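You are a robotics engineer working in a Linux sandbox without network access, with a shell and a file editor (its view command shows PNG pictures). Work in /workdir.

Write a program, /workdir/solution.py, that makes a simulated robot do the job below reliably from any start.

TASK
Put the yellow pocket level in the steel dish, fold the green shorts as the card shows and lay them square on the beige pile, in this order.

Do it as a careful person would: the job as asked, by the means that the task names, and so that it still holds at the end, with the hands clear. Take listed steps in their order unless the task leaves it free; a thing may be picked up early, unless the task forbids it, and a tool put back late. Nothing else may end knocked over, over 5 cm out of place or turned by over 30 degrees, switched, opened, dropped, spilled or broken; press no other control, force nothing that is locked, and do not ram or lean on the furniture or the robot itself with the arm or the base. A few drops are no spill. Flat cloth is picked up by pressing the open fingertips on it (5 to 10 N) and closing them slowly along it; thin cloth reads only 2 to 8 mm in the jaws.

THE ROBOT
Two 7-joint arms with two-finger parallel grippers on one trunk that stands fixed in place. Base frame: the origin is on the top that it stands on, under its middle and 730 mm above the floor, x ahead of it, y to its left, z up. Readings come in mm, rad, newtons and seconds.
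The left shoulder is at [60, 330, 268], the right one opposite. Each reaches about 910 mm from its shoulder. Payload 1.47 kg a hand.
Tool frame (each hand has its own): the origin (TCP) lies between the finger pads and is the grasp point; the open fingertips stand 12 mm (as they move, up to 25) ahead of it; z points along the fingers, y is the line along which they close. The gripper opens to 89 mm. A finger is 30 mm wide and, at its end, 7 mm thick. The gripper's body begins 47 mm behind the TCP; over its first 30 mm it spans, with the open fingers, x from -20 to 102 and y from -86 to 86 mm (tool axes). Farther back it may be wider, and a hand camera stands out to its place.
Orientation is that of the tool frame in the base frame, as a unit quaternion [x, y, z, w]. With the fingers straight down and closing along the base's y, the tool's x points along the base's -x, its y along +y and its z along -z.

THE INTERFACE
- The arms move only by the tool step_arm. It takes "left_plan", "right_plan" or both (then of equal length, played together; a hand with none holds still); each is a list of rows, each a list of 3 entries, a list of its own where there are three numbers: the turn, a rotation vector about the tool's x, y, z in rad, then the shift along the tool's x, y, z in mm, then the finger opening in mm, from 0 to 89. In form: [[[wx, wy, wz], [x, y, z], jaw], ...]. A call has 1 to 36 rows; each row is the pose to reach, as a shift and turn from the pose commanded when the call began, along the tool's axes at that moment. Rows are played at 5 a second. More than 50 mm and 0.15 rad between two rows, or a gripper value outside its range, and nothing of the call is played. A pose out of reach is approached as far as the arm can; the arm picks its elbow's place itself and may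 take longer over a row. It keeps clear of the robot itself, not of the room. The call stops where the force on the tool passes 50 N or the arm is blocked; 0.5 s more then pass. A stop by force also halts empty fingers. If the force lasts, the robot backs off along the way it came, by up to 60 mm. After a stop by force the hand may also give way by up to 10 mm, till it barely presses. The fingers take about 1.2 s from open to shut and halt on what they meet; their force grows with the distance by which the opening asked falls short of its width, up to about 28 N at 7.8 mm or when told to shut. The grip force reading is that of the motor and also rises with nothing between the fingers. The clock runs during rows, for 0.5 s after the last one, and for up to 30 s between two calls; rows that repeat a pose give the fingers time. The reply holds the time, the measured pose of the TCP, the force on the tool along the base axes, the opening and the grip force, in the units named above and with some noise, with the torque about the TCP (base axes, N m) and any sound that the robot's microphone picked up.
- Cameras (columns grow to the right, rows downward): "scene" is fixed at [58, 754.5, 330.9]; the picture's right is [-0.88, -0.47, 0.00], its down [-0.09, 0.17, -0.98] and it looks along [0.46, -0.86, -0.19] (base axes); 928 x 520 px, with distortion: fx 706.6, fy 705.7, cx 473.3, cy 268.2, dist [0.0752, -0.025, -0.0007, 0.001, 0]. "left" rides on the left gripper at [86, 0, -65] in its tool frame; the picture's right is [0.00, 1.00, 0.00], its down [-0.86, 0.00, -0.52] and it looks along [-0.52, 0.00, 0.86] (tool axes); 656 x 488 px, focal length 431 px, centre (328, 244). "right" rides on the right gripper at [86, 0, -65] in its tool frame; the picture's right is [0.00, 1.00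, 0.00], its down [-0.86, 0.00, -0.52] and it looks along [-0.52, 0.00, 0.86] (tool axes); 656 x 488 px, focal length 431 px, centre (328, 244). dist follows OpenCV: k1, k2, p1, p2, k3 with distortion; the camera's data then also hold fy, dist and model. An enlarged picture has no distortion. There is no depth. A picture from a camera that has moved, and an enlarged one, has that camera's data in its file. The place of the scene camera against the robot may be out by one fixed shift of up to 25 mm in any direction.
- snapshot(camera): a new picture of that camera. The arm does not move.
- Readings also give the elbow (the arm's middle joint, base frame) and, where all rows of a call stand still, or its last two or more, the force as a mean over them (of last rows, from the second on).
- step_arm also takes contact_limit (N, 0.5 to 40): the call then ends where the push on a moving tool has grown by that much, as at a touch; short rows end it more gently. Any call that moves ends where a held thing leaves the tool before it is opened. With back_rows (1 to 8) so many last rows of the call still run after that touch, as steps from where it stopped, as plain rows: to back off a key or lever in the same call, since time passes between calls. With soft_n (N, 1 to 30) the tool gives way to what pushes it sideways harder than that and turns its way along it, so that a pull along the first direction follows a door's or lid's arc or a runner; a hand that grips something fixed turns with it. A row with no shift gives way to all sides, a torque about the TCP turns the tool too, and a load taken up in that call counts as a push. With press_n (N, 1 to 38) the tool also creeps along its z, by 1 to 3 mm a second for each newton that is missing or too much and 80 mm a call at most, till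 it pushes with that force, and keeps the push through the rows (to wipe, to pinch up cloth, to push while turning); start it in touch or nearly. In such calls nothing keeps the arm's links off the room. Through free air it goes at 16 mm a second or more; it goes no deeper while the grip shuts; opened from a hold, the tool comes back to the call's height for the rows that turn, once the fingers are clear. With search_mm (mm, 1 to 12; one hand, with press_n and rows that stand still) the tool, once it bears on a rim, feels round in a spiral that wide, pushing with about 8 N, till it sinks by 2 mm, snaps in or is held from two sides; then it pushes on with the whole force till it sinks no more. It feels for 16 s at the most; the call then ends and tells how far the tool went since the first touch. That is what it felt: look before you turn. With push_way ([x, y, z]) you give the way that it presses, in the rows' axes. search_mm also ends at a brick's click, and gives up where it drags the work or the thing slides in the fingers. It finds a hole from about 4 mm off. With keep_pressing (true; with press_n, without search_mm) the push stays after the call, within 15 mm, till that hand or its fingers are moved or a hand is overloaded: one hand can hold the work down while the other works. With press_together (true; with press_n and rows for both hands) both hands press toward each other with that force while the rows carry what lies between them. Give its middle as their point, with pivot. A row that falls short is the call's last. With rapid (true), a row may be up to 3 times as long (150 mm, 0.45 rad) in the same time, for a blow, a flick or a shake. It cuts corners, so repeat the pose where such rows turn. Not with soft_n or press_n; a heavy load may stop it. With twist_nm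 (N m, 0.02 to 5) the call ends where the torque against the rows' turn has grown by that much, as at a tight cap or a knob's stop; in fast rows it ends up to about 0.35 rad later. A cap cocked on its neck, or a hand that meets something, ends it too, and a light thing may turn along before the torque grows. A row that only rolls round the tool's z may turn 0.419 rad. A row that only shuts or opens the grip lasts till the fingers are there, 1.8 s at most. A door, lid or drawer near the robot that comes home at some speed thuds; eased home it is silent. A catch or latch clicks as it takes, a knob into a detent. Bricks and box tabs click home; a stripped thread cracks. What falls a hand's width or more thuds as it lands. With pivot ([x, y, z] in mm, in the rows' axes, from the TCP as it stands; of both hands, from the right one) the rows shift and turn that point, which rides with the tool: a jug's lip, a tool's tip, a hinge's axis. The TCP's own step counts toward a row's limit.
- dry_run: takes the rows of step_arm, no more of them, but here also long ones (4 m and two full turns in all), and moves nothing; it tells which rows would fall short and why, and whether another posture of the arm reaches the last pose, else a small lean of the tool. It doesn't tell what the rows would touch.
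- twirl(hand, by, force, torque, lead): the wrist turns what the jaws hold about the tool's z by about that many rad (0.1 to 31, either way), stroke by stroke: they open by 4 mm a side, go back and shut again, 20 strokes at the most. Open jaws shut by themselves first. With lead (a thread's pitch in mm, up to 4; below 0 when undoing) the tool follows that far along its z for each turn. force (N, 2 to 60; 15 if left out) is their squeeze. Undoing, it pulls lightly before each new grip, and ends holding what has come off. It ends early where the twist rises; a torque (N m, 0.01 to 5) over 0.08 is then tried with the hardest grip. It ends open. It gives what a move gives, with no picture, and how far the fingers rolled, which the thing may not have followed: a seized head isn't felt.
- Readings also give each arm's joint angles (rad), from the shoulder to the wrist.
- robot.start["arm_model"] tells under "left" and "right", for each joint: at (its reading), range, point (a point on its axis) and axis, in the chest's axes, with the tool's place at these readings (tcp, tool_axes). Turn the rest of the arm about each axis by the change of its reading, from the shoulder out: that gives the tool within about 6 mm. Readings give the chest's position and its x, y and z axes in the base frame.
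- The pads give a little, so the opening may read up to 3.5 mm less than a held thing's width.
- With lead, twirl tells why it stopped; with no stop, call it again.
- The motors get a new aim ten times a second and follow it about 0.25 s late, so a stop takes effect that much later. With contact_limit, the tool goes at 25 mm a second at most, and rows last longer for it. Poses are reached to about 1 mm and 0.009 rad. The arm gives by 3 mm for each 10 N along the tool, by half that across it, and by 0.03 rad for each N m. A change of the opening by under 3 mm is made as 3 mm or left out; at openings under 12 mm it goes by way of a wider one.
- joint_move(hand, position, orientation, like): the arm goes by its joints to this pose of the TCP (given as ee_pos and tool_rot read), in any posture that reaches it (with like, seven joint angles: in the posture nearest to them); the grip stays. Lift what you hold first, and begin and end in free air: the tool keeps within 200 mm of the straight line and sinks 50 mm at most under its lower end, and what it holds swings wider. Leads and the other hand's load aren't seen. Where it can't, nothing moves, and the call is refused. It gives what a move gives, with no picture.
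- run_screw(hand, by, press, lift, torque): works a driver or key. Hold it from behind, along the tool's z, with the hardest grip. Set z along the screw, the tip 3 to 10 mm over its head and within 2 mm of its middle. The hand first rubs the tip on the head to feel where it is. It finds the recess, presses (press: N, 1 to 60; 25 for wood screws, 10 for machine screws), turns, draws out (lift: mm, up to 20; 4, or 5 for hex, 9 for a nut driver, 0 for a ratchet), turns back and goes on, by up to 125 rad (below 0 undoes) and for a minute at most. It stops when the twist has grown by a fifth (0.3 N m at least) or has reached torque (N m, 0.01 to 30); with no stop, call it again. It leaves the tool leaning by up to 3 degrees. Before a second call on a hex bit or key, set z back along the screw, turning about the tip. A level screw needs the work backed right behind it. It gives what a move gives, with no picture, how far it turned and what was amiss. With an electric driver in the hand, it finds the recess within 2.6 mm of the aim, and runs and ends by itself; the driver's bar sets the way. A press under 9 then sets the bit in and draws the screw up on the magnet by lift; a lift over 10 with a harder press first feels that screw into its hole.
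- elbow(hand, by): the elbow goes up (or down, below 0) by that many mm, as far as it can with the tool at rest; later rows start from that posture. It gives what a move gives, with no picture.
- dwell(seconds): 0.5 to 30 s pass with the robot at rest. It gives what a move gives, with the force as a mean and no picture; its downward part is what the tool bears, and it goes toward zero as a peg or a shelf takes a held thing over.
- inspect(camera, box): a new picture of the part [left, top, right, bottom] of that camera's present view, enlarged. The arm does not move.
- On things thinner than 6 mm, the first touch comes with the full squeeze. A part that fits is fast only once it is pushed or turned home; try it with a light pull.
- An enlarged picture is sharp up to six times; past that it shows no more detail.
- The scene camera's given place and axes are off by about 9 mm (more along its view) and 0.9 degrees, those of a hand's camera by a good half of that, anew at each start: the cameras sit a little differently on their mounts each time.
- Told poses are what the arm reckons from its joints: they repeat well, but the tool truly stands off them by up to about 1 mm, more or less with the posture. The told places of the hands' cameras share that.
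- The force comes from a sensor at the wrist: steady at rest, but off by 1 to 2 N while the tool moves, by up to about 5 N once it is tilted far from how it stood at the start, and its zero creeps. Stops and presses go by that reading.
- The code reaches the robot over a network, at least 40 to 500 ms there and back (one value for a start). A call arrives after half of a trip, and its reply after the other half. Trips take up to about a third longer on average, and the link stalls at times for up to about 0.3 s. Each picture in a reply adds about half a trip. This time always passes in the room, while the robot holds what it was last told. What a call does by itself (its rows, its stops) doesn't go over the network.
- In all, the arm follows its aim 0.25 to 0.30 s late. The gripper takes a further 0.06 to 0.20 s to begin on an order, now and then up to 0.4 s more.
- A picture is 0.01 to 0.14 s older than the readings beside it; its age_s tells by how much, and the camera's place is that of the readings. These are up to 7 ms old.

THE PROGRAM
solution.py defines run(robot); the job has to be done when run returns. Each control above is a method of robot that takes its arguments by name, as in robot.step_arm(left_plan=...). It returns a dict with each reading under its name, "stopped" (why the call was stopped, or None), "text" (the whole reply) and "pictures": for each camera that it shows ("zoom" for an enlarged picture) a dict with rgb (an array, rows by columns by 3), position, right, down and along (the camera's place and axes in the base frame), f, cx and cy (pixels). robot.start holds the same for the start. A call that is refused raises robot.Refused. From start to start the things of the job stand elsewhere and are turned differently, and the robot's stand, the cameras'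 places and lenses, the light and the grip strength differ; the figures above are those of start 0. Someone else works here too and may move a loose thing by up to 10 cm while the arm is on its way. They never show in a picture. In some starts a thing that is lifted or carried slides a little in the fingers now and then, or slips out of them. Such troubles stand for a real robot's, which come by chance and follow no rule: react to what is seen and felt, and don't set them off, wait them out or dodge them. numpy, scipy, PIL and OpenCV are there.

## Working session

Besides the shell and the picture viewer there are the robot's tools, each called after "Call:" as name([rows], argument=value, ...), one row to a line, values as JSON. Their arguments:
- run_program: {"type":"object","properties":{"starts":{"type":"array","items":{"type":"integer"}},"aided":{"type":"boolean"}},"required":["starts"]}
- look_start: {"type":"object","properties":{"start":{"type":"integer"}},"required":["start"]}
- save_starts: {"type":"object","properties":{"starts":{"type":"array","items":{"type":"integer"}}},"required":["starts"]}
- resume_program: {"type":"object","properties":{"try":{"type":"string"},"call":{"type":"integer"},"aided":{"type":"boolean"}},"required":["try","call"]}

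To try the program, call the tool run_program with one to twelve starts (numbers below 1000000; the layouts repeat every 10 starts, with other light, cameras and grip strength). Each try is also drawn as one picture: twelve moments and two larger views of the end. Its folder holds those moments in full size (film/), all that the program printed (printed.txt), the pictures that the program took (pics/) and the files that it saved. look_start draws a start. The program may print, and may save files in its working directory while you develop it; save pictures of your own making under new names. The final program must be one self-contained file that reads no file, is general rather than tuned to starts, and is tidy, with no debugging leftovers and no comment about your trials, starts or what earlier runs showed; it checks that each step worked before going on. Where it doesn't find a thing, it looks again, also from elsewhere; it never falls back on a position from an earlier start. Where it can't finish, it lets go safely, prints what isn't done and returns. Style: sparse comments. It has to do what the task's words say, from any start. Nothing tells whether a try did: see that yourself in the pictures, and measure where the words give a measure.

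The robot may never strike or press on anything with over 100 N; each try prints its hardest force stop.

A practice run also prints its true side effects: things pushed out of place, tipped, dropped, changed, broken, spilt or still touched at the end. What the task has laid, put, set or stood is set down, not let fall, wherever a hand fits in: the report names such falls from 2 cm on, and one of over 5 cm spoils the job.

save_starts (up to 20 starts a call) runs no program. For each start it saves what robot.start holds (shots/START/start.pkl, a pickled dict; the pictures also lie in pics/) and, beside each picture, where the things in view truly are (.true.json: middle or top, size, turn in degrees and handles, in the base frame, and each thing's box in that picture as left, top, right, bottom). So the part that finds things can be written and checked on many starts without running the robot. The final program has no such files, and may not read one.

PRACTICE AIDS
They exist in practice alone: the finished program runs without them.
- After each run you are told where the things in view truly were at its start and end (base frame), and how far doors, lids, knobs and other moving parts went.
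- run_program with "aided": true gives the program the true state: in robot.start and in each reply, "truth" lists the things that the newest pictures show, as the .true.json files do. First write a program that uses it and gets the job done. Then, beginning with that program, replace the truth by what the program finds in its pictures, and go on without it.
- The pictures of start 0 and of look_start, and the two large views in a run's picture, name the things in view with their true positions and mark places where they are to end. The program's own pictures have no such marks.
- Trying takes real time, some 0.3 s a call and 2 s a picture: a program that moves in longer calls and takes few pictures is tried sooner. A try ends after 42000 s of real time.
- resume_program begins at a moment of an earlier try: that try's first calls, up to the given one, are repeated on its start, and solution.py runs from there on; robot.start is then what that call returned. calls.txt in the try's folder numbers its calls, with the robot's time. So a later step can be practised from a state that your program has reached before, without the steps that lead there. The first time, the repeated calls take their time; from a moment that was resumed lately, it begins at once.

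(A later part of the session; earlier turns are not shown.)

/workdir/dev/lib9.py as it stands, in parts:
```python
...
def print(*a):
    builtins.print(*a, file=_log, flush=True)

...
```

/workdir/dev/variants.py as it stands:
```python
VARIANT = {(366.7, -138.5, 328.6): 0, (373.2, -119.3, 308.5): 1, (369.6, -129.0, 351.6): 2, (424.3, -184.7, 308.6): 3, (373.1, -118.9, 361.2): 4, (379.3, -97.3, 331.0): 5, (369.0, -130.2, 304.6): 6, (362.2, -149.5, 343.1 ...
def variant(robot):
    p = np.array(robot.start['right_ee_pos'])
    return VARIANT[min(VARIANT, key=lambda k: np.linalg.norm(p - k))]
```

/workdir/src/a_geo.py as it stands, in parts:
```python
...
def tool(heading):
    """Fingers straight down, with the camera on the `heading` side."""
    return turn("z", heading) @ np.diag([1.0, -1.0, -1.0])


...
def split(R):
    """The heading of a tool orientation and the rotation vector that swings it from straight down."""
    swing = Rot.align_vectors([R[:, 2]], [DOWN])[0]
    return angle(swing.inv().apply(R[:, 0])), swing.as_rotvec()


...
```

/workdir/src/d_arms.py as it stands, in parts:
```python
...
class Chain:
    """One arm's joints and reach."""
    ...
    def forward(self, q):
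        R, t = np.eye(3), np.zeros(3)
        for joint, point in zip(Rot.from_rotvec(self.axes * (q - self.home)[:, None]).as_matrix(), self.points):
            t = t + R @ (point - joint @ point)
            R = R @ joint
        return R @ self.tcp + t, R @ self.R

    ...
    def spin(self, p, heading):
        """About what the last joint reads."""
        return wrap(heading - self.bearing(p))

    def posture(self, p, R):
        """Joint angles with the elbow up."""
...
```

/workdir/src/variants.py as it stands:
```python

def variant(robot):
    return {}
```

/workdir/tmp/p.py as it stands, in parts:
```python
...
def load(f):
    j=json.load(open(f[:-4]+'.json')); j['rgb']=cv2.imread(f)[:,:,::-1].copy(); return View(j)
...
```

```bash
cd /workdir; ls shots | head -30 | tr '\n' ' '; cat > tmp/t5.py <<'E'
exec(open('/workdir/tmp/p.py').read()); exec(open('/workdir/src/d_arms.py').read())
import pickle
s=pickle.load(open('/workdir/shots/4/start.pkl','rb'))
c=Chain(s,'left')
p,R=c.forward(np.radians([116,60,-107,133,57,81,-154])); print(p,split(R)[0],np.degrees(split(R)[1]),c.spin(p,split(R)[0]))
p[2]=300; q=c.posture(p,tool(split(R)[0])); print(np.degrees(q), c.forward(q)[0], np.degrees(c.range).T)
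E
python3 tmp/t5.py
```

```text
0 1 10 106 11 116 12 13 14 15 16 17 18 19 2 26 3 36 4 46 5 56 6 66 7 76 8 86 9 96 [416.7 161.8 169.3] -135.07898981630473 [-0. -0.  0.] -109.82021534738038
[  25.3  -16.4   -0.   122.     0.    74.5 -109.8] [416.7 161.8 300. ] [[-175. -116. -175.   -3. -175.  -95. -175.]
 [ 175.  118.  175.  181.  175.  178.  175.]]
```

```bash
cd /workdir; ls; wc -l src/*; cat build.py; cat src/a_geo.py src/d_arms.py
```

```text
__pycache__
build.py
dev
pics
runs
shots
solution.py
src
start0
tmp
  137 src/a_geo.py
  157 src/b_see.py
   99 src/c_cloth.py
  218 src/d_arms.py
  184 src/e_site.py
  518 src/f_job.py
    3 src/variants.py
  121 src/z_dev.py
 1437 total
import sys,re,ast
parts=['a_geo','b_see','c_cloth','d_arms','e_site','f_job']
s=''.join(open(f'/workdir/src/{p}.py').read() for p in parts)
mode=sys.argv[1]
if mode=='final':
    s=''.join(l for l in s.splitlines(True) if not l.rstrip().endswith('#dev'))
    assert not re.search(r'\bV\.get|GHOST|pressing\(|\blog\(',s.replace('np.log(','')), re.findall(r'.*(?:V\.get|GHOST|pressing\(|[^.]\blog\().*',s)
else:
    s+=open('/workdir/src/z_dev.py').read()+open('/workdir/src/variants.py').read()
    if mode=='ghost': s=s.replace('\nGHOST = False','\nGHOST = True').replace('\nATTEMPTS = 2','\nATTEMPTS = 1')
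ast.parse(s)
open('/workdir/solution.py','w').write(s); print('ok',len(s.splitlines()))
"""Puts the pocket level in the dish, then spreads and folds the shorts and lays them on the pile.

Lengths are in mm and angles in degrees, in the robot's base frame.
"""
from collections import namedtuple
from contextlib import suppress

import cv2
import numpy as np
from scipy.optimize import least_squares
from scipy.spatial import cKDTree
from scipy.spatial.transform import Rotation as Rot

HANDS = ("left", "right")
OTHER = {"left": "right", "right": "left"}
SIDE = {"left": 1.0, "right": -1.0}
CAMERA_AT = np.array([86.0, 0.0, -65.0])
CAMERA_TILT = 31.15
WRIST, WRIST_OFFSET, WRIST_RANGE = 247.0, 76.0, (142.0, 632.0)
DOWN = np.array([0.0, 0.0, -1.0])
OPEN = 89.0
SAFE = 300.0
WORK_DEPTH = 590.0

LEVEL = np.array([80.0, 18.0, 31.0])
DISH = np.array([130.0, 100.0, 20.0])
CARD = np.array([160.0, 420.0])
CARD_LEAN = 0.62
PILE_TOP = 32.0
# Outline of a folded pair from the corner where its two folds meet: x toward the waistband, y to the left.
FOLDED = np.array([[0, 0], [-12, -265], [15, -281], [45, -290], [160, -306], [180, -300], [193, -286], [193, -210],
                   [212, -201], [248, -200], [264, -188], [266, 0]], float)
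# Where the folded shorts' weight rests and how widely, and where along their left edge they may be gripped.
DRAG_CENTRE, DRAG_GYRATION = np.array([112.0, -125.0]), 150.0
DRAG_GRIPS, DRAG_INSET = (40.0, 170.0), 22.0


class Trouble(Exception):
    """A step did not come out as it should; the job can be taken up again."""


# Geometry

def wrap(deg):
    return (deg + 180.0) % 360.0 - 180.0


def norm(v):
    return np.linalg.norm(v, axis=-1)


def unit(v):
    v = np.asarray(v, float)
    return v / (norm(v) + 1e-12)


def perp(v):
    return np.array([-v[1], v[0]])


def angle(v):
    return float(np.degrees(np.arctan2(v[1], v[0])))


def way(deg):
    return np.array([np.cos(np.radians(deg)), np.sin(np.radians(deg))])


def at(xy, z):
    return np.array([xy[0], xy[1], z], float)


def turn(axis, deg):
    return Rot.from_euler(axis, deg, degrees=True).as_matrix()


def tool(heading):
    """Fingers straight down, with the camera on the `heading` side."""
    return turn("z", heading) @ np.diag([1.0, -1.0, -1.0])


def swung(R, toward, deg):
    """R with the fingertips swung toward a level direction."""
    return Rot.from_rotvec(np.radians(deg) * at(-perp(unit(toward)), 0)).as_matrix() @ R


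def split(R):
    """The heading of a tool orientation and the rotation vector that swings it from straight down."""
    swing = Rot.align_vectors([R[:, 2]], [DOWN])[0]
    return angle(swing.inv().apply(R[:, 0])), swing.as_rotvec()


class Frame:
    """A place and a direction on the table."""

    def __init__(self, origin, yaw):
        self.origin, self.yaw = np.array(origin[:2], float), float(yaw)
        self.axes = np.array([way(yaw), way(yaw + 90)])

    def out(self, local):
        return self.origin + np.asarray(local, float) @ self.axes

    def into(self, points):
        return (np.asarray(points, float) - self.origin) @ self.axes.T

    def beyond(self, points, size):
        """Signed distance of points from a box of that size centred here."""
        q = np.abs(self.into(points)) - np.asarray(size)[:2] / 2
        return norm(np.maximum(q, 0)) + np.minimum(q.max(-1), 0)


def resampled(polygon, step=2.0):
    ring = np.vstack([polygon, polygon[:1]])
    s = np.r_[0, np.cumsum(norm(np.diff(ring, axis=0)))]
    t = np.arange(0, s[-1], step)
    return np.stack([np.interp(t, s, ring[:, k]) for k in (0, 1)], 1)


def area(polygon):
    return cv2.contourArea(np.float32(polygon), True)


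def middle(polygon):
    m = cv2.moments(np.float32(polygon))
    return np.array([m["m10"], m["m01"]]) / m["m00"]


def fitted(shape, outline, guess):
    """The frame near `guess` in which a shape lies best on an outline, and the typical distance left."""
    tree, points = cKDTree(outline), resampled(shape, 6.0)

    def miss(p):
        return tree.query(Frame(p[:2], p[2]).out(points))[0]

    fit = least_squares(miss, [*guess.origin, guess.yaw], loss="soft_l1", f_scale=3.0, x_scale=[1, 1, 0.3], max_nfev=60)
    return Frame(fit.x[:2], fit.x[2]), float(np.mean(fit.fun))



# The arms

class Chain:
    """One arm's joints and reach."""

    def __init__(self, start, hand):
        model, chest = start["arm_model"][hand], np.array(start["chest position"], float)
        self.side, self.home, self.range = SIDE[hand], np.array(model["at"]), np.array(model["range"])
        self.points = np.array(model["point"]) + chest
        self.axes = np.array([unit(axis) for axis in model["axis"]])
        self.tcp, self.R = np.array(model["tcp"]) + chest, Rot.from_matrix(np.array(model["tool_axes"]).T).as_matrix()
        self.shoulder = self.points[0]

    def forward(self, q):
        R, t = np.eye(3), np.zeros(3)
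        for joint, point in zip(Rot.from_rotvec(self.axes * (q - self.home)[:, None]).as_matrix(), self.points):
            t = t + R @ (point - joint @ point)
            R = R @ joint
        return R @ self.tcp + t, R @ self.R

    def bearing(self, p):
        d = np.asarray(p)[..., :2] - self.shoulder[:2]
        return np.degrees(np.arctan2(d[..., 1], d[..., 0]))

    def spin(self, p, heading):
        """About what the last joint reads."""
        return wrap(heading - self.bearing(p))

    def posture(self, p, R):
        """Joint angles with the elbow up."""
        wrist = p - WRIST * R[:, 2]
        rest = self.side * np.radians([-self.bearing(wrist), 0, 0, 0, 0, 0, self.spin(wrist, split(R)[0])]) + [0, 0, 0, 1.2, 0, 1.2, 0]
        low, high = self.range[:, 0] + 0.06, self.range[:, 1] - 0.06
        rest = np.clip(rest, low + 0.01, high - 0.01)

        def miss(q):
            tcp, axes = self.forward(q)
            return np.r_[tcp - p, 300 * Rot.from_matrix(axes.T @ R).as_rotvec(), (q - rest) * [0.5, 0.02, 1, 0.02, 0.1, 0.02, 0.05]]

        return least_squares(miss, rest, bounds=(low, high), max_nfev=60).x

    def excess(self, p, pointing):
        """By how much the wrist would be too far from the shoulder or, below 0, too near to it."""
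        d = p - WRIST * pointing - self.shoulder
        along = (d * pointing).sum(-1, keepdims=True)
        far = np.hypot(along[..., 0], norm(d - along * pointing) - WRIST_OFFSET) - WRIST_RANGE[1]
        near = norm(d[..., :2]) - WRIST_OFFSET * np.abs(pointing[..., 2]) - WRIST_RANGE[0] + np.maximum(0, 0.15 * d[..., 2])
        return np.where(far > 0, far, np.minimum(near, 0))

    def leaning(self, p, R):
        """The orientation nearest to R with which the arm reaches p."""
        sign, out = np.sign(self.excess(p, R[:, 2])), p[:2] - self.shoulder[:2]
        if sign == 0:
            return R
        low, high = 0.0, 50.0
        for _ in range(8):
            mid = (low + high) / 2
            low, high = (mid, high) if sign * self.excess(p, swung(R, out, sign * mid)[:, 2]) > 0 else (low, mid)
        return swung(R, out, sign * high)


def aimed(eye, heading):
    """The tool pose that puts its camera at `eye`, looking straight down."""
    R = tool(heading) @ turn("y", CAMERA_TILT)
    return eye - R @ CAMERA_AT, R


class Arms:
    """Moves in the base frame. A goal maps hands to (position, orientation, jaw); None or nothing keeps what is."""

    def __init__(self, robot):
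        self.robot, self.last = robot, robot.start
        self.chain = {hand: Chain(robot.start, hand) for hand in HANDS}
        self.jaw = {hand: min(self.gap(hand), OPEN) for hand in HANDS}
        self.told = {hand: self.measured(hand) for hand in HANDS}
        self.wanted = {hand: self.told[hand][1] for hand in HANDS}
        self.camera_shift = {hand: np.zeros(2) for hand in HANDS}

    def measured(self, hand):
        return np.array(self.last[hand + "_ee_pos"], float), Rot.from_quat(self.last[hand + "_tool_rot"]).as_matrix()

    def pos(self, hand):
        return self.told[hand][0].copy()

    def gap(self, hand):
        return float(self.last[hand + "_finger_gap"])

    def force(self, hand):
        return np.array(self.last[hand + "_force"], float)

    def holds(self, hand):
        return self.jaw[hand] == 0 and self.gap(hand) > 1.5

    def look(self, hand):
        return View(self.robot.snapshot(camera=hand)["pictures"][hand], self.camera_shift[hand])

    def plans(self, poses):
        plans = {}
        for hand, rows in poses.items():
            p0, R0 = self.told[hand]
            plans[hand + "_plan"] = [[Rot.from_matrix(R0.T @ R).as_rotvec().tolist(), (R0.T @ (p - p0)).tolist(), float(jaw)] for p, R, jaw in rows]
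        return plans

    def play(self, poses, **options):
        """Plays rows of (position, orientation, jaw) and tells whether they were all reached."""
        for i in range(0, max(map(len, poses.values())), 36):
            part = {hand: rows[i:i + 36] for hand, rows in poses.items()}
            self.last = self.robot.step_arm(**self.plans(part), **options)
            reached = not self.last["stopped"] and "out of reach" not in self.last["text"]
            if not reached: log("   !!", self.last["stopped"], *[l for l in self.last["text"].split("\n") if "reach" in l][:3])  #dev
            for hand, rows in part.items():
                p, R, self.jaw[hand] = rows[-1]
                self.told[hand] = (p, R) if reached and "press_n" not in options else self.measured(hand)
            if not reached:
                return False
        return True

    def leg(self, hand, start, end, count):
        """Rows between two poses, turning the way round that the last joint allows."""
        chain, rows = self.chain[hand], []
        ends = []
        for p, R, jaw in (start, end):
            heading, swing = split(R)
            wrist = p - WRIST * R[:, 2]
            ends.append(np.r_[p, chain.bearing(wrist) + chain.spin(wrist, heading), swing, jaw])
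        for v in np.linspace(*ends, count + 1):
            rows.append((v[:3], chain.leaning(v[:3], Rot.from_rotvec(v[4:7]).as_matrix() @ tool(v[3])), v[7]))
        return rows

    def route(self, goals, step, most_turn):
        """The rows that lead through the goals, and the orientations asked for at the end."""
        hands = sorted({hand for goal in goals for hand in goal})
        asked = {hand: (self.pos(hand), self.wanted[hand], self.jaw[hand]) for hand in hands}
        now, poses = {}, {hand: [] for hand in hands}
        for hand, (p, R, jaw) in asked.items():
            astray = Rot.from_matrix(self.told[hand][1].T @ self.chain[hand].leaning(p, R)).magnitude() > 0.012
            now[hand] = (p, self.told[hand][1] if astray else R, jaw)
        for goal in goals:
            asked = {hand: [old if new is None else np.array(new, float) for old, new in zip(asked[hand], (*goal.get(hand, ()), None, None, None))]
                     for hand in hands}
            asked = {h: (np.array([*v[0][:2], max(v[0][2], -99 if most_turn == 0.5 else ghost_floor(self, h))]), *v[1:]) for h, v in asked.items()}  #dev
            count = max(1, int(np.ceil(max(norm(asked[hand][0] - now[hand][0]) for hand in hands) / step)))
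            for _ in range(12):
                legs = {hand: self.leg(hand, now[hand], asked[hand], count) for hand in hands}
                worst = max(Rot.from_matrix(a[1].T @ b[1]).magnitude() for rows in legs.values() for a, b in zip(rows, rows[1:]))
                if worst <= most_turn:
                    break
                count = min(int(np.ceil(count * worst / most_turn)), 100)
            for hand in hands:
                poses[hand] += legs[hand][1:]
            now = asked
        return poses, {hand: asked[hand][1] for hand in hands}

    def go(self, *goals, step=48.0, hold=0, **options):
        poses, asked = self.route(goals, step, 0.38 if options.get("rapid") else 0.135)
        self.wanted.update(asked)
        return self.play({hand: rows + rows[-1:] * hold for hand, rows in poses.items()}, **options)

    def lower(self, hand, z, limit):
        """Goes down to a height, or till something is touched."""
        free = self.force(hand)[2]
        if self.go({hand: (at(self.pos(hand), z),)}, contact_limit=limit) or self.last["stopped"]:
            return
        # Close to its own shoulder the arm only gets down in plain rows.
        while self.pos(hand)[2] > z + 1 and self.force(hand)[2] < free + limit / 2:
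            if not self.go({hand: (at(self.pos(hand), max(z, self.pos(hand)[2] - 6)),)}, hold=1):
                return

    def reaches(self, *goals):
        poses = self.route(goals, 130, 0.5)[0]
        try:
            text = self.robot.dry_run(**self.plans({hand: rows[:36] for hand, rows in poses.items()}))["text"]
        except self.robot.Refused:
            return True
        if "short" in text: log("   ??", text.replace("\n", " / ")[:330])  #dev
        return "short" not in text

    def ready_for(self, *goals):
        """Whether the hands can go on through the goals, if need be after a change of posture."""
        if self.reaches(*goals):
            return True
        for hand in goals[0]:
            self.jump(hand, self.pos(hand), self.wanted[hand])
        return self.reaches(*goals)

    def jump(self, hand, p, R):
        chain, p = self.chain[hand], np.array(p, float)
        lean = chain.leaning(p, R)
        try:
            self.last = self.robot.joint_move(hand=hand, position=p.tolist(), orientation=Rot.from_matrix(lean).as_quat().tolist(),
                                              like=chain.posture(p, lean).tolist())
        except self.robot.Refused as why:
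            log("   !! refused", why)  #dev
            return False
        self.told[hand], self.wanted[hand] = self.measured(hand), R
        return norm(self.pos(hand) - p) < 10

    def away(self, hand, p, R, distance, by):
        return norm(self.pos(hand) - p) > distance or Rot.from_matrix(self.wanted[hand].T @ R).magnitude() > by

    def travel(self, goal):
        """Takes empty hands to their goals; long ways lead over a safe height and end in a fresh posture."""
        far = [hand for hand, (p, R, _) in goal.items() if self.away(hand, p, R, 130, 0.6)]
        heights = {hand: SAFE if hand in far else p[2] for hand, (p, _, _) in goal.items()}
        rise = {hand: (at(self.pos(hand), z), None, goal[hand][2]) for hand, z in heights.items() if self.pos(hand)[2] < min(z, SAFE) - 20}
        if rise:
            self.go(rise, step=100, hold=1, rapid=True)
        across = {hand: (at(goal[hand][0], max(goal[hand][0][2], SAFE)), goal[hand][1]) for hand in far}
        for _ in range(2):
            across = {hand: pose for hand, pose in across.items() if self.pos(hand)[2] < 110 or not self.jump(hand, *pose)}
        if across and not self.go(across):
            raise Trouble("a hand can't get to its place")
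        rest = {hand: (p, R, jaw) for hand, (p, R, jaw) in goal.items() if self.away(hand, p, R, 4, 0.02) or jaw != self.jaw[hand]}
        if rest and not self.go(rest, step=100, hold=1, rapid=True):
            raise Trouble("a hand can't get to its place")
        log("   q", *[(h[0], np.degrees(self.last[h + "_joint angles"]).round().astype(int).tolist()) for h in goal if abs(self.pos(h)[2] - 400) > 2])  #dev
```

```bash
cd /workdir; cat src/f_job.py
```

```text
# The job

Grip = namedtuple("Grip", "point heading jaw")
SURVEY = (("right", (300, -330)), ("left", (330, 80)), ("left", (300, 560)))
SEARCH = (("right", (200, -200)), ("right", (260, -580)), ("left", (430, 330)), ("left", (200, 680)), ("right", (440, -120)))


def fingertips(jaw):
    """How far the fingertips stand ahead of the TCP."""
    return 25 - 13 * (jaw / OPEN) ** 2


def heap_middle(view):
    heap = shorts_in(view, 30)
    return None if heap is None else middle(heap)


def level_middle(view):
    level = find_level(view)
    return level and level.origin


class Job:
    def __init__(self, robot):
        self.arms = Arms(robot)
        self.site = self.level = self.shorts_at = self.view = None

    def travel(self, goal):
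        """Parks the idle hand and takes the others to their goals."""
        idle = {hand: (np.array([300, SIDE[hand] * 440, 400]), tool(0), OPEN) for hand in HANDS if hand not in goal and not self.arms.holds(hand)}
        self.arms.travel({**idle, **goal})

    def look_down(self, xy, hand=None, height=660, heading=0):
        hand = hand or ("left" if xy[1] > -110 else "right")
        self.travel({hand: (*aimed(at(xy, height), heading), OPEN)})
        self.view = self.arms.look(hand)
        return self.view

    def calibrate(self, hand, xy, locate):
        """Finds how a camera sits on its mount, from one thing seen with the hand turned two ways."""
        views = [self.look_down(xy, hand, 580, heading) for heading in (-SIDE[hand] * 90, 0)]
        places = [locate(view) for view in views]
        if all(place is not None for place in places):
            shift = np.linalg.solve((views[0].R[:2, :2] - views[1].R[:2, :2]).T, places[1] - places[0])
            log("calibrate", hand, shift, places, [v.pos for v in views])  #dev
            if norm(shift) < 18:
                self.arms.camera_shift[hand] += shift

    def survey(self):
        views, card, dish, pile = [], None, None, None
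        for hand, xy in SURVEY + SEARCH:
            view = self.look_down(xy, hand)
            views.append(view)
            self.level = self.level or find_level(view)
            pile = pile or find_pile(view)
            dish = dish or find_dish(view, xy, 330)
            if self.shorts_at is None:
                self.shorts_at = heap_middle(view)
            card = find_card(views[1:]) if len(views) >= len(SURVEY) else None
            if card and dish and pile and self.level and self.shorts_at is not None:
                break
        log("survey", *map(fs, (card, dish, pile, self.level)), self.shorts_at)  #dev
        if not (card and dish and pile):
            raise Trouble("the card, the dish and the pile were not all found")
        self.site = Site(self.arms.chain, card, dish, pile)
        if self.shorts_at is not None:
            self.calibrate("left", np.clip(self.shorts_at, [310, 0], [380, 200]), heap_middle)
        if self.level:
            self.calibrate("right", np.clip(self.level.origin, [290, -450], [400, -150]), level_middle)

    # The level

    def seek(self, find, near, height):
        """Looks for a thing where it was last seen, then all over the table."""
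        spots = [(None, np.maximum(near.origin, [260, -900]), height)] if near else []
        for hand, xy, z in spots + [(hand, xy, 660) for hand, xy in SURVEY[:2] + SEARCH]:
            found = find(self.look_down(xy, hand, z), xy)
            if found:
                return found
        return None

    def level_is_in(self):
        dish = self.seek(lambda view, xy: find_dish(view, xy, 260), self.site.dish, 470)
        if not dish:
            raise Trouble("the dish is not to be seen")
        self.site.dish = dish
        self.level = find_level(self.view) or self.seek(lambda view, xy: find_level(view), self.level, 470)
        if not self.level:
            raise Trouble("the level is not to be seen")
        ends = self.level.out([[32, 0], [-32, 0]])
        log("level", fs(self.level), "dish", fs(dish), dish.beyond(ends, DISH)); tr(self, "level", "dish")  #dev
        return (dish.beyond(ends, DISH) < -2).all()

    def level_grip(self, heading):
        """The grip nearest the level's middle with both fingers on its side of the dish's rim, and the height for it."""
        level, dish = self.level, self.site.dish
        heading = min((level.yaw, level.yaw + 180), key=lambda h: abs(wrap(h - heading)))
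        outside = np.sign(dish.beyond(level.origin, DISH))
        best = 6.0, Grip(level.origin, heading, 44), 47.0
        for shift in (0, 12, -12, 24, -24):
            for jaw in (48, 32):
                pads = [(shift + x, side * (jaw / 2 + y)) for x in (-15, 0, 15) for y in (0, 7) for side in (1, -1)]
                room = min((outside * dish.beyond(level.out(pads), DISH)).min(), 14) + 0.1 * (jaw - abs(shift))
                if room > best[0]:
                    best = room, Grip(level.out([shift, 0]), heading, jaw), 29.0
        return best[1:]

    def level_way(self, hand, grip, z):
        """The goals that lift the level, carry it over the dish and set it down."""
        dish, shift = self.site.dish, (grip.point - self.level.origin) @ way(grip.heading)
        headings = sorted(dish.yaw + np.array([0, 180, 90, -90]),
                          key=lambda h: abs(self.arms.chain[hand].spin(dish.origin, h)) + 400 * abs(way(h) @ dish.axes[1]))
        for heading in headings:
            spot = dish.origin + shift * way(heading)
            goals = [{hand: (at(grip.point, z + 51),)}, {hand: (at(spot, z + 51), tool(heading))}, {hand: (at(spot, z + 3),)}]
            if self.arms.reaches({hand: (at(grip.point, z), tool(grip.heading))}, *goals):
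                return goals
        raise Trouble("the hand can't take the level to the dish")

    def over_level(self):
        """Brings a hand over the level from where it can take it to the dish."""
        chains, level = self.arms.chain, self.level
        for hand in sorted(HANDS, key=lambda h: max(norm(f.origin - chains[h].shoulder[:2]) for f in (level, self.site.dish))):
            for heading in sorted((level.yaw, level.yaw + 180), key=lambda h: abs(chains[hand].spin(level.origin, h))):
                grip, z = self.level_grip(heading)
                with suppress(Trouble):
                    self.hover({hand: grip._replace(jaw=OPEN)}, 130)
                    self.level_way(hand, grip, z)
                    return hand, heading
        raise Trouble("no hand reaches the level")

    def move_level(self):
        arms = self.arms
        for _ in range(4):
            hand, heading = self.over_level()
            seen, before = find_level(arms.look(hand)), self.level
            if not seen:
                return
            self.level = seen
            if norm(seen.origin - before.origin) < 20:
                break
        grip, z = self.level_grip(heading)
        lift, across, down = self.level_way(hand, grip, z)
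        if not arms.go({hand: (at(grip.point, 64), tool(grip.heading), grip.jaw)}, hold=1):
            return
        arms.lower(hand, z, 6)
        if arms.pos(hand)[2] < z + 8:
            arms.go({hand: (None, None, 0)}, hold=1)
        note(self, "level gripped")  #dev
        if 12 < arms.gap(hand) < 38 and arms.holds(hand):
            arms.go(lift, across, step=30, hold=1)
            if arms.gap(hand) > 12:
                arms.lower(hand, down[hand][0][2], 4)
            self.level = Frame(arms.pos(hand), 0)
        note(self, "level carried")  #dev
        arms.go({hand: (None, None, max(arms.gap(hand), 18) + 14)}, {hand: (arms.pos(hand) + [0, 0, 60],)})

    def put_level(self):
        for _ in range(6):
            if self.level_is_in():
                return
            self.move_level()
        if not self.level_is_in():
            raise Trouble("the level won't go into the dish")

    # Handling cloth

    def hover(self, grips, height=170):
        self.travel({hand: (at(grip.point, height), tool(grip.heading), grip.jaw) for hand, grip in grips.items()})
        if not self.arms.ready_for({hand: (at(grip.point, self.site.floor(grip.point) + 28),) for hand, grip in grips.items()}):
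            raise Trouble("the hands can't get down to their grips")

    def hover_any(self, choices, height=170):
        """Goes to the first of several sets of grips that the hands can get to."""
        for grips in choices:
            with suppress(Trouble):
                self.hover(grips, height)
                return grips
        raise Trouble("the hands can't get to their grips")

    def touch(self, grips, press, thick=0):
        """Sets the fingertips down on cloth."""
        arms = self.arms
        low = {hand: (at(g.point, self.site.floor(g.point) + fingertips(g.jaw) + 11 + thick), tool(g.heading), g.jaw) for hand, g in grips.items()}
        arms.go({hand: (p + [0, 0, 48], R, jaw) for hand, (p, R, jaw) in low.items()}, low)
        if GHOST: return  #dev
        for _ in range(3):
            arms.play({hand: [(*arms.told[hand], g.jaw)] * 3 for hand, g in grips.items()}, press_n=press)
            note(self, "touch")  #dev
            if all(arms.force(hand)[2] > 0.6 * press for hand in grips):
                break

    def pinch(self, grips, press=8, thick=0):
        arms = self.arms
        for _ in range(2):
            self.touch(grips, press, thick)
            rows = {}
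            for hand, grip in grips.items():
                p, R = arms.told[hand]
                jaws = [*np.linspace(grip.jaw, 14, 8)[1:], 0, 0, 0]
                rows[hand] = [(p + 0.6 * (k % 2 == 0) * R[:, 0], R, jaw) for k, jaw in enumerate(jaws)]
                if not V.get("quick", 1): rows[hand] = [(p, R, jaw) for jaw in [*np.linspace(grip.jaw, 0, 6)[1:], 0]]  #dev
            if GHOST: arms.play(rows); return  #dev
            arms.play(rows, press_n=press)
            note(self, "pinched")  #dev
            grips = {hand: grip for hand, grip in grips.items() if not arms.holds(hand)}
            if not grips:
                return
            arms.go({hand: (arms.pos(hand) + [0, 0, 45],) for hand in grips})
            grips = {hand: grip._replace(jaw=min(grip.jaw + 14, OPEN)) for hand, grip in grips.items()}
            press += 2
        raise Trouble("the fingers caught no cloth")

    def handiest(self, grip):
        """A grip for either hand and either way round, the easiest first."""
        choices = []
        for hand in HANDS:
            chain = self.arms.chain[hand]
            for spin in (chain.spin(grip.point, grip.heading + flip) for flip in (0, 180)):
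                heading = chain.bearing(grip.point) + spin
                effort = self.site.effort(grip.point[None], np.zeros(1), {hand: (0, 0, 50, heading)})[0]
                choices.append((effort + abs(spin) / 200, {hand: grip._replace(heading=heading)}))
        return [grips for _, grips in sorted(choices, key=lambda choice: choice[0])]

    def stroke(self, grip, shift, press, by=0.0, thick=0):
        """Slides cloth along under the fingertips."""
        arms = self.arms
        (hand, grip), = self.hover_any(self.handiest(grip), 120).items()
        self.touch({hand: grip}, press, thick)
        arms.go({hand: (arms.pos(hand) + at(shift, 0), tool(grip.heading + by))}, step=12, hold=1, **pressing(press))
        note(self, "stroked")  #dev
        arms.go({hand: (arms.pos(hand) + [0, 0, 45],)})

    def goals(self, frame, stations):
        arms = self.arms
        goals = [{hand: (at(frame.out(s[:2]), s[2]), tool(frame.yaw + s[3])) for hand, s in station.items()} for station in stations]
        if any(arms.pos(hand)[2] < 100 < goal[0][2] for hand, goal in goals[0].items()):
            goals.insert(0, {hand: (at(arms.pos(hand), max(arms.pos(hand)[2], 115)),) for hand in goals[0]})
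        return goals

    def room_for(self, lay, frames=None):
        """The best frame in which the arms can carry out a lay."""
        tried = []
        for frame in frames or self.site.places(lay):
            if self.arms.reaches(*self.goals(frame, lay.stations)):
                return frame
            tried.append(frame)
        return tried[0]

    def carry(self, frame, stations, step=44):
        arms, goals = self.arms, self.goals(frame, stations)
        reached = arms.go(*goals, step=step, hold=1)
        note(self, "carried")  #dev
        if not all(arms.holds(hand) for hand in stations[0]):
            raise Trouble("the cloth slipped out of the fingers")
        if not reached and any(norm(arms.pos(hand) - goal[0]) > 40 for hand, goal in goals[-1].items()):
            raise Trouble("the hands were held up")

    def spacing(self):
        return norm(self.arms.pos("left") - self.arms.pos("right"))

    def hang_and_lay(self, make_lay, span, most, step):
        """Lifts the cloth with both hands, draws them apart till it is taut, and lays it down."""
        frame = self.room_for(make_lay(most))
        self.carry(frame, make_lay(span).stations[:1])
        while span < most:
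            tension = (self.arms.force("right") - self.arms.force("left")) @ unit(self.arms.pos("left") - self.arms.pos("right")) / 2
            if tension > 1.1:
                break
            span = min(span + step, most)
            self.carry(frame, make_lay(span).stations[:1])
        glance(self)  #dev
        self.carry(frame, make_lay(span).stations[1:2], 36)
        self.carry(frame, make_lay(span).stations[2:], 40)
        return frame

    def release(self, hands, jaw=44):
        arms = self.arms
        arms.go({hand: (None, None, jaw) for hand in hands}, {hand: (arms.pos(hand) - 60 * arms.told[hand][1][:, 2],) for hand in hands}, step=30)

    def let_go(self):
        """Sets down whatever the hands hold, over free table, and lifts them."""
        arms = self.arms
        holding = [hand for hand in HANDS if arms.holds(hand)]
        if holding and self.site and any(arms.pos(hand)[2] > 120 for hand in holding):
            frame = next(self.site.places(waist_lay()))
            for x, z in ((-300, 420), (-120, 80)):
                arms.go({hand: (at(frame.out([x, SIDE[hand] * 130 * (len(holding) - 1)]), z), tool(frame.yaw - SIDE[hand] * 90)) for hand in holding})
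        if holding:
            self.release(holding)
        arms.go({hand: (at(arms.pos(hand), max(arms.pos(hand)[2], SAFE)), None, OPEN) for hand in HANDS})

    def outline_below(self, xy, hand=None, height=680, z=6):
        outline = shorts_in(self.look_down(xy, hand, height), z)
        outline = ghost_outline(self, outline)  #dev
        if outline is None:
            raise Trouble("the shorts are not where they should be")
        return outline

    def whole_outline(self, xy, z=6, height=680):
        """Looks at the shorts till all of them are in view."""
        for spot in (xy, *(xy for _, xy in SURVEY + SEARCH)):
            for _ in range(3):
                outline = shorts_in(self.look_down(np.clip(spot, [170, -600], [420, 700]), None, height), z)
                outline = ghost_outline(self, outline)  #dev
                if outline is None:
                    break
                self.shorts_at = spot = middle(outline)
                if self.view.shows(outline, z).mean() > 0.97:
                    break
            if outline is not None:
                return outline
        raise Trouble("the shorts are not to be seen")

    # Spreading

    def corner_grips(self, hand, corner):
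        """Grips on a corner, the handiest first."""
        point, ahead, behind = corner
        if abs(ahead @ behind) < 0.6:
            grips = [Grip(point + 22 * edge + 18 * side * perp(edge), angle(edge), 54) for edge, side in ((ahead, 1), (behind, -1))]
        else:
            inward = unit(perp(ahead) - perp(behind) + ahead + behind)
            grips = [Grip(point + 27 * inward, angle(inward) + flip, 46) for flip in (0, 180)]
        return sorted(grips, key=lambda grip: abs(self.arms.chain[hand].spin(grip.point, grip.heading)))

    def closer_look(self, hand, corner):
        outline = shorts_in(self.arms.look(hand), 5, 2000)
        if GHOST: return corner  #dev
        seen = outline is not None and corner_near(outline, corner.point)
        if not seen:
            raise Trouble("the corner is no longer there")
        log("   corner", hand, corner.point, "->", seen.point, "%.0f" % np.degrees(np.arccos(seen.ahead @ seen.behind)))  #dev
        return seen

    def take_corner(self, hand, corner):
        heading = self.hover_any({hand: grip} for grip in self.corner_grips(hand, corner))[hand].heading
        grips = self.corner_grips(hand, self.closer_look(hand, corner))
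        self.pinch({hand: min(grips, key=lambda grip: abs(wrap(grip.heading - heading)))})

    def untangle(self, outline):
        """Hanging by one corner brings out the next: from the waist to one hem, then to the other, and back to the waist."""
        site = self.site
        corners = [outermost(outline, direction) for direction in (0, 40, -40, 90, -90, 180)]
        corner = next((c for c in corners if site.clear(c.point)), corners[0])
        hand = "left" if corner.point[1] > -230 else "right"
        self.take_corner(hand, corner)
        for _ in range(3):
            other, side = OTHER[hand], SIDE[hand]
            frame = self.room_for(trail_lay(hand))
            self.carry(frame, trail_lay(hand).stations)
            ghost(self, "T", frame, side)  #dev
            outline = self.outline_below(frame.out([0, -side * 70]), other, 480)
            keep(self, "T", outline)  #dev
            self.take_corner(other, outermost(outline, frame.yaw - side * 90))
            frame = self.hang_and_lay(lambda span: diagonal_lay(hand, span), min(self.spacing(), 480), 480, 40)
            self.release([hand])
            ghost(self, "B", frame, side)  #dev
            outline = self.outline_below(frame.out([-190, side * 40]), hand, 620)
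            keep(self, "B", outline)  #dev
            if find_waist(outline, frame.yaw + 180):
                self.release([other])
                return middle(outline)
            corner = outermost(outline, frame.yaw + 180 - side * 30)
            x, y = frame.into(corner.point)
            if x < -160 and side * y > -40 and site.clear(corner.point):
                self.take_corner(hand, corner)
                frame = self.hang_and_lay(hem_lay, min(self.spacing(), 480), 480, 40)
                self.release(HANDS)
                ghost(self, "H", frame)  #dev
                return frame.out([230, 0])
            hand = other
        raise Trouble("no hem corner came free")

    def waist_grips(self, corners):
        """Grips on the two ends of the waistband, with each camera toward the other hand."""
        chord, grips = unit(corners[1].point - corners[0].point), []
        for corner, edge, side in ((corners[0], corners[0].ahead, 1), (corners[1], corners[1].behind, -1)):
            edge = edge if side * edge @ chord > 0.75 else side * chord
            grips.append(Grip(corner.point + 22 * edge + V.get("winset", 22) * side * perp(edge), angle(edge), 56))
        return grips

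    def lay_by_waist(self, corners):
        hands = HANDS if corners[0].point[1] > corners[1].point[1] else HANDS[::-1]
        self.hover(dict(zip(hands, self.waist_grips(corners))))
        corners = [self.closer_look(hand, corner) for hand, corner in zip(hands, corners)]
        self.pinch(dict(zip(hands, self.waist_grips(corners))))
        frame = self.hang_and_lay(waist_lay, min(self.spacing(), 310) - 10, 335, 12)
        self.release(HANDS)
        ghost(self, "C", frame)  #dev
        return frame

    def spread(self):
        """Returns a frame on the waistband of the flat shorts, and their inner hem corners in it."""
        outline = self.whole_outline(self.shorts_at)
        keep(self, "A", outline)  #dev
        for _ in range(6):
            waist = next(filter(None, (find_waist(outline, direction) for direction in (0, -35, 35, 180))), None)
            if not waist or not all(self.site.clear(corner.point) for corner in waist):
                outline = self.whole_outline(self.untangle(outline))
                keep(self, "H", outline)  #dev
                continue
            frame = self.lay_by_waist(waist)
            outline = self.whole_outline(frame.out([-235, 0]))
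            keep(self, "C", outline)  #dev
            waist = find_waist(outline, frame.yaw)
            if waist:
                body = Frame((waist[0].point + waist[1].point) / 2, angle(waist[1].point - waist[0].point) - 90)
                hems = inner_hems(self.view, body)
                hems = ghost_hems(hems)  #dev
                widths = np.abs([span_at(body.into(outline), x) for x in (-200, -330)])
                log("spread", fs(body), "area %.0f" % area(outline), "widths", widths.ravel(), "hems", None if hems is None else hems.ravel())  #dev
                if hems is not None and area(outline) > 185000 and widths.min() > 180:
                    return body, hems
        raise Trouble("the shorts won't lie flat")

    # Folding

    def leg_on_leg(self, body, hems):
        """Lifts the shorts by their centre line, so that the legs hang together, and lays them down so."""
        for _ in range(2):
            (x_left, y_left), (x_right, y_right) = hems
            if y_left - y_right < 40 and abs(x_left - x_right) < 14:
                break
            side = 1 if x_left > x_right else -1
            short, long = hems[::side]
            start, end = body.out(short + [32, side * 32]), body.out(long + [32, side * 48])
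            self.stroke(Grip(start, body.yaw, 20), end - start, V.get("slide", 5))
            self.hover({"left": Grip(body.out(long + [30, 0]), body.yaw, OPEN)}, 210)
            hems = inner_hems(self.arms.look("left"), body, long[1] + side * 8)
            hems = ghost_hems(hems, True); log("   hems", None if hems is None else hems.ravel())  #dev
            if hems is None:
                raise Trouble("the hems have got out of shape")
        hem = body.out([hems[:, 0].max() + 24, hems[:, 1].mean()])
        grips = {"left": Grip(hem, body.yaw, np.clip(hems[0, 1] - hems[1, 1] + 48, 60, OPEN)), "right": Grip(body.out([-V.get("cinset", 26), 0]), body.yaw + 180, 48)}
        self.hover(grips, 120)
        self.pinch(grips)
        frame = self.hang_and_lay(centre_lay, self.spacing() + 10, 450, 14)
        self.release(HANDS)
        ghost(self, "D", frame)  #dev
        return frame

    def halve(self, frame):
        """Lifts the shorts along the second fold and lays them down with the waist on top."""
        outline = self.whole_outline(frame.out([-10, -110]), 8, 620)
        edge = folded_edge(outline, frame.yaw)
        local = edge.into(outline)
        length, width = -local[:, 0].min(), -span_at(local, -275)[0]
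        keep(self, "D", outline); log("leg on leg", fs(edge), "length %.0f width %.0f area %.0f" % (length, width, area(outline)), np.array([span_at(local, x) for x in (-30, -150, -275, -400)]).ravel())  #dev
        if not (440 < length < 535 and 215 < width < 295 and 95000 < area(outline) < 135000):
            raise Trouble("the legs don't lie on each other")
        left, right = np.array([-V.get("line", 266), -26.0]), np.array([-V.get("line", 266) - V.get("skew", 8), 42 - width])
        grips = {hand: Grip(edge.out(point), edge.yaw + 90, V.get("djaw", 76)) for hand, point in zip(HANDS, (left, right))}
        self.hover(grips, 120)
        self.pinch(grips, 9, 6)
        lay = half_lay(np.array([25, -31]) + right - left)
        frame, stations = self.room_for(lay, self.site.landings()), lay.stations
        self.carry(frame, stations[:2], 36)
        glance(self)  #dev
        self.carry(frame, stations[2:], 40)
        self.release(HANDS)
        ghost(self, "F", frame)  #dev
        return frame

    def folded_pose(self, guess, z):
        outline = self.whole_outline(guess.out(middle(FOLDED)), z, 560)
        frame, miss = fitted(FOLDED, outline, guess)
        keep(self, "F", outline, frame.out(FOLDED), self.site.pile.out(FOLDED), z=z); log("folded", fs(frame), "miss %.1f" % miss, "own", np.array(misfit(outline, frame)), "pile", fs(self.site.pile), np.array(misfit(outline, self.site.pile)), "offset", self.site.pile.into(frame.origin), "box", frame.into(outline).min(0), frame.into(outline).max(0))  #dev
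        if miss > 14:
            raise Trouble("the folded shorts are out of shape")
        return frame, outline

    def pile_up(self, frame):
        arms, site = self.arms, self.site
        site.pile = find_pile(self.look_down(site.pile.out(middle(FOLDED)), "left", 560 + PILE_TOP)) or site.pile
        frame, outline = self.folded_pose(frame, 12)
        grip, frames = site.drag(frame)
        edge = span_at(frame.into(outline), grip[0])[1]
        deep, jaw, tilt = V.get("deep", 46), V.get("deep", 46) + 12, V.get("tilt", 40)
        grips = {"left": Grip(frame.out([grip[0], edge - deep + jaw / 2]), frame.yaw, jaw)}
        self.hover(grips, 120)
        self.pinch(grips, 9, 12)
        held = [grip[0], edge - deep + 10 + 0.4 * tilt]
        poses = [{"left": (at(f.out(held), V.get("high", 84)), swung(tool(f.yaw), way(f.yaw - 90), tilt))} for f in frames[::2]]
        arms.go(*poses, step=24, hold=1)
        note(self, "dragged"); glance(self)  #dev
        if not arms.holds("left"):
            raise Trouble("the cloth slipped out of the fingers")
        arms.go({"left": (at(arms.pos("left"), 72),)}, {"left": (at(arms.pos("left"), 78), None, 40)})
        self.release(["left"], 46)
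        ghost(self, "F", site.pile)  #dev
        frame, outline = self.folded_pose(site.pile, PILE_TOP + 12)
        experiments(self, frame, outline, grip)  #dev

    def fold(self):
        for _ in range(ATTEMPTS):
            try:
                return self.pile_up(self.halve(self.leg_on_leg(*self.spread())))
            except (Trouble, self.arms.robot.Refused) as why:
                print("Starting the shorts over:", why)
                log("TROUBLE", why)  #dev
                self.let_go()
        raise Trouble("the shorts are not folded neatly on the pile")


def run(robot):
    setup(robot)  #dev
    job = Job(robot)
    try:
        job.survey()
        job.put_level()
        job.fold()
        job.put_level()
    except (Trouble, robot.Refused) as why:
        print("Not done:", why)
    job.let_go()
```

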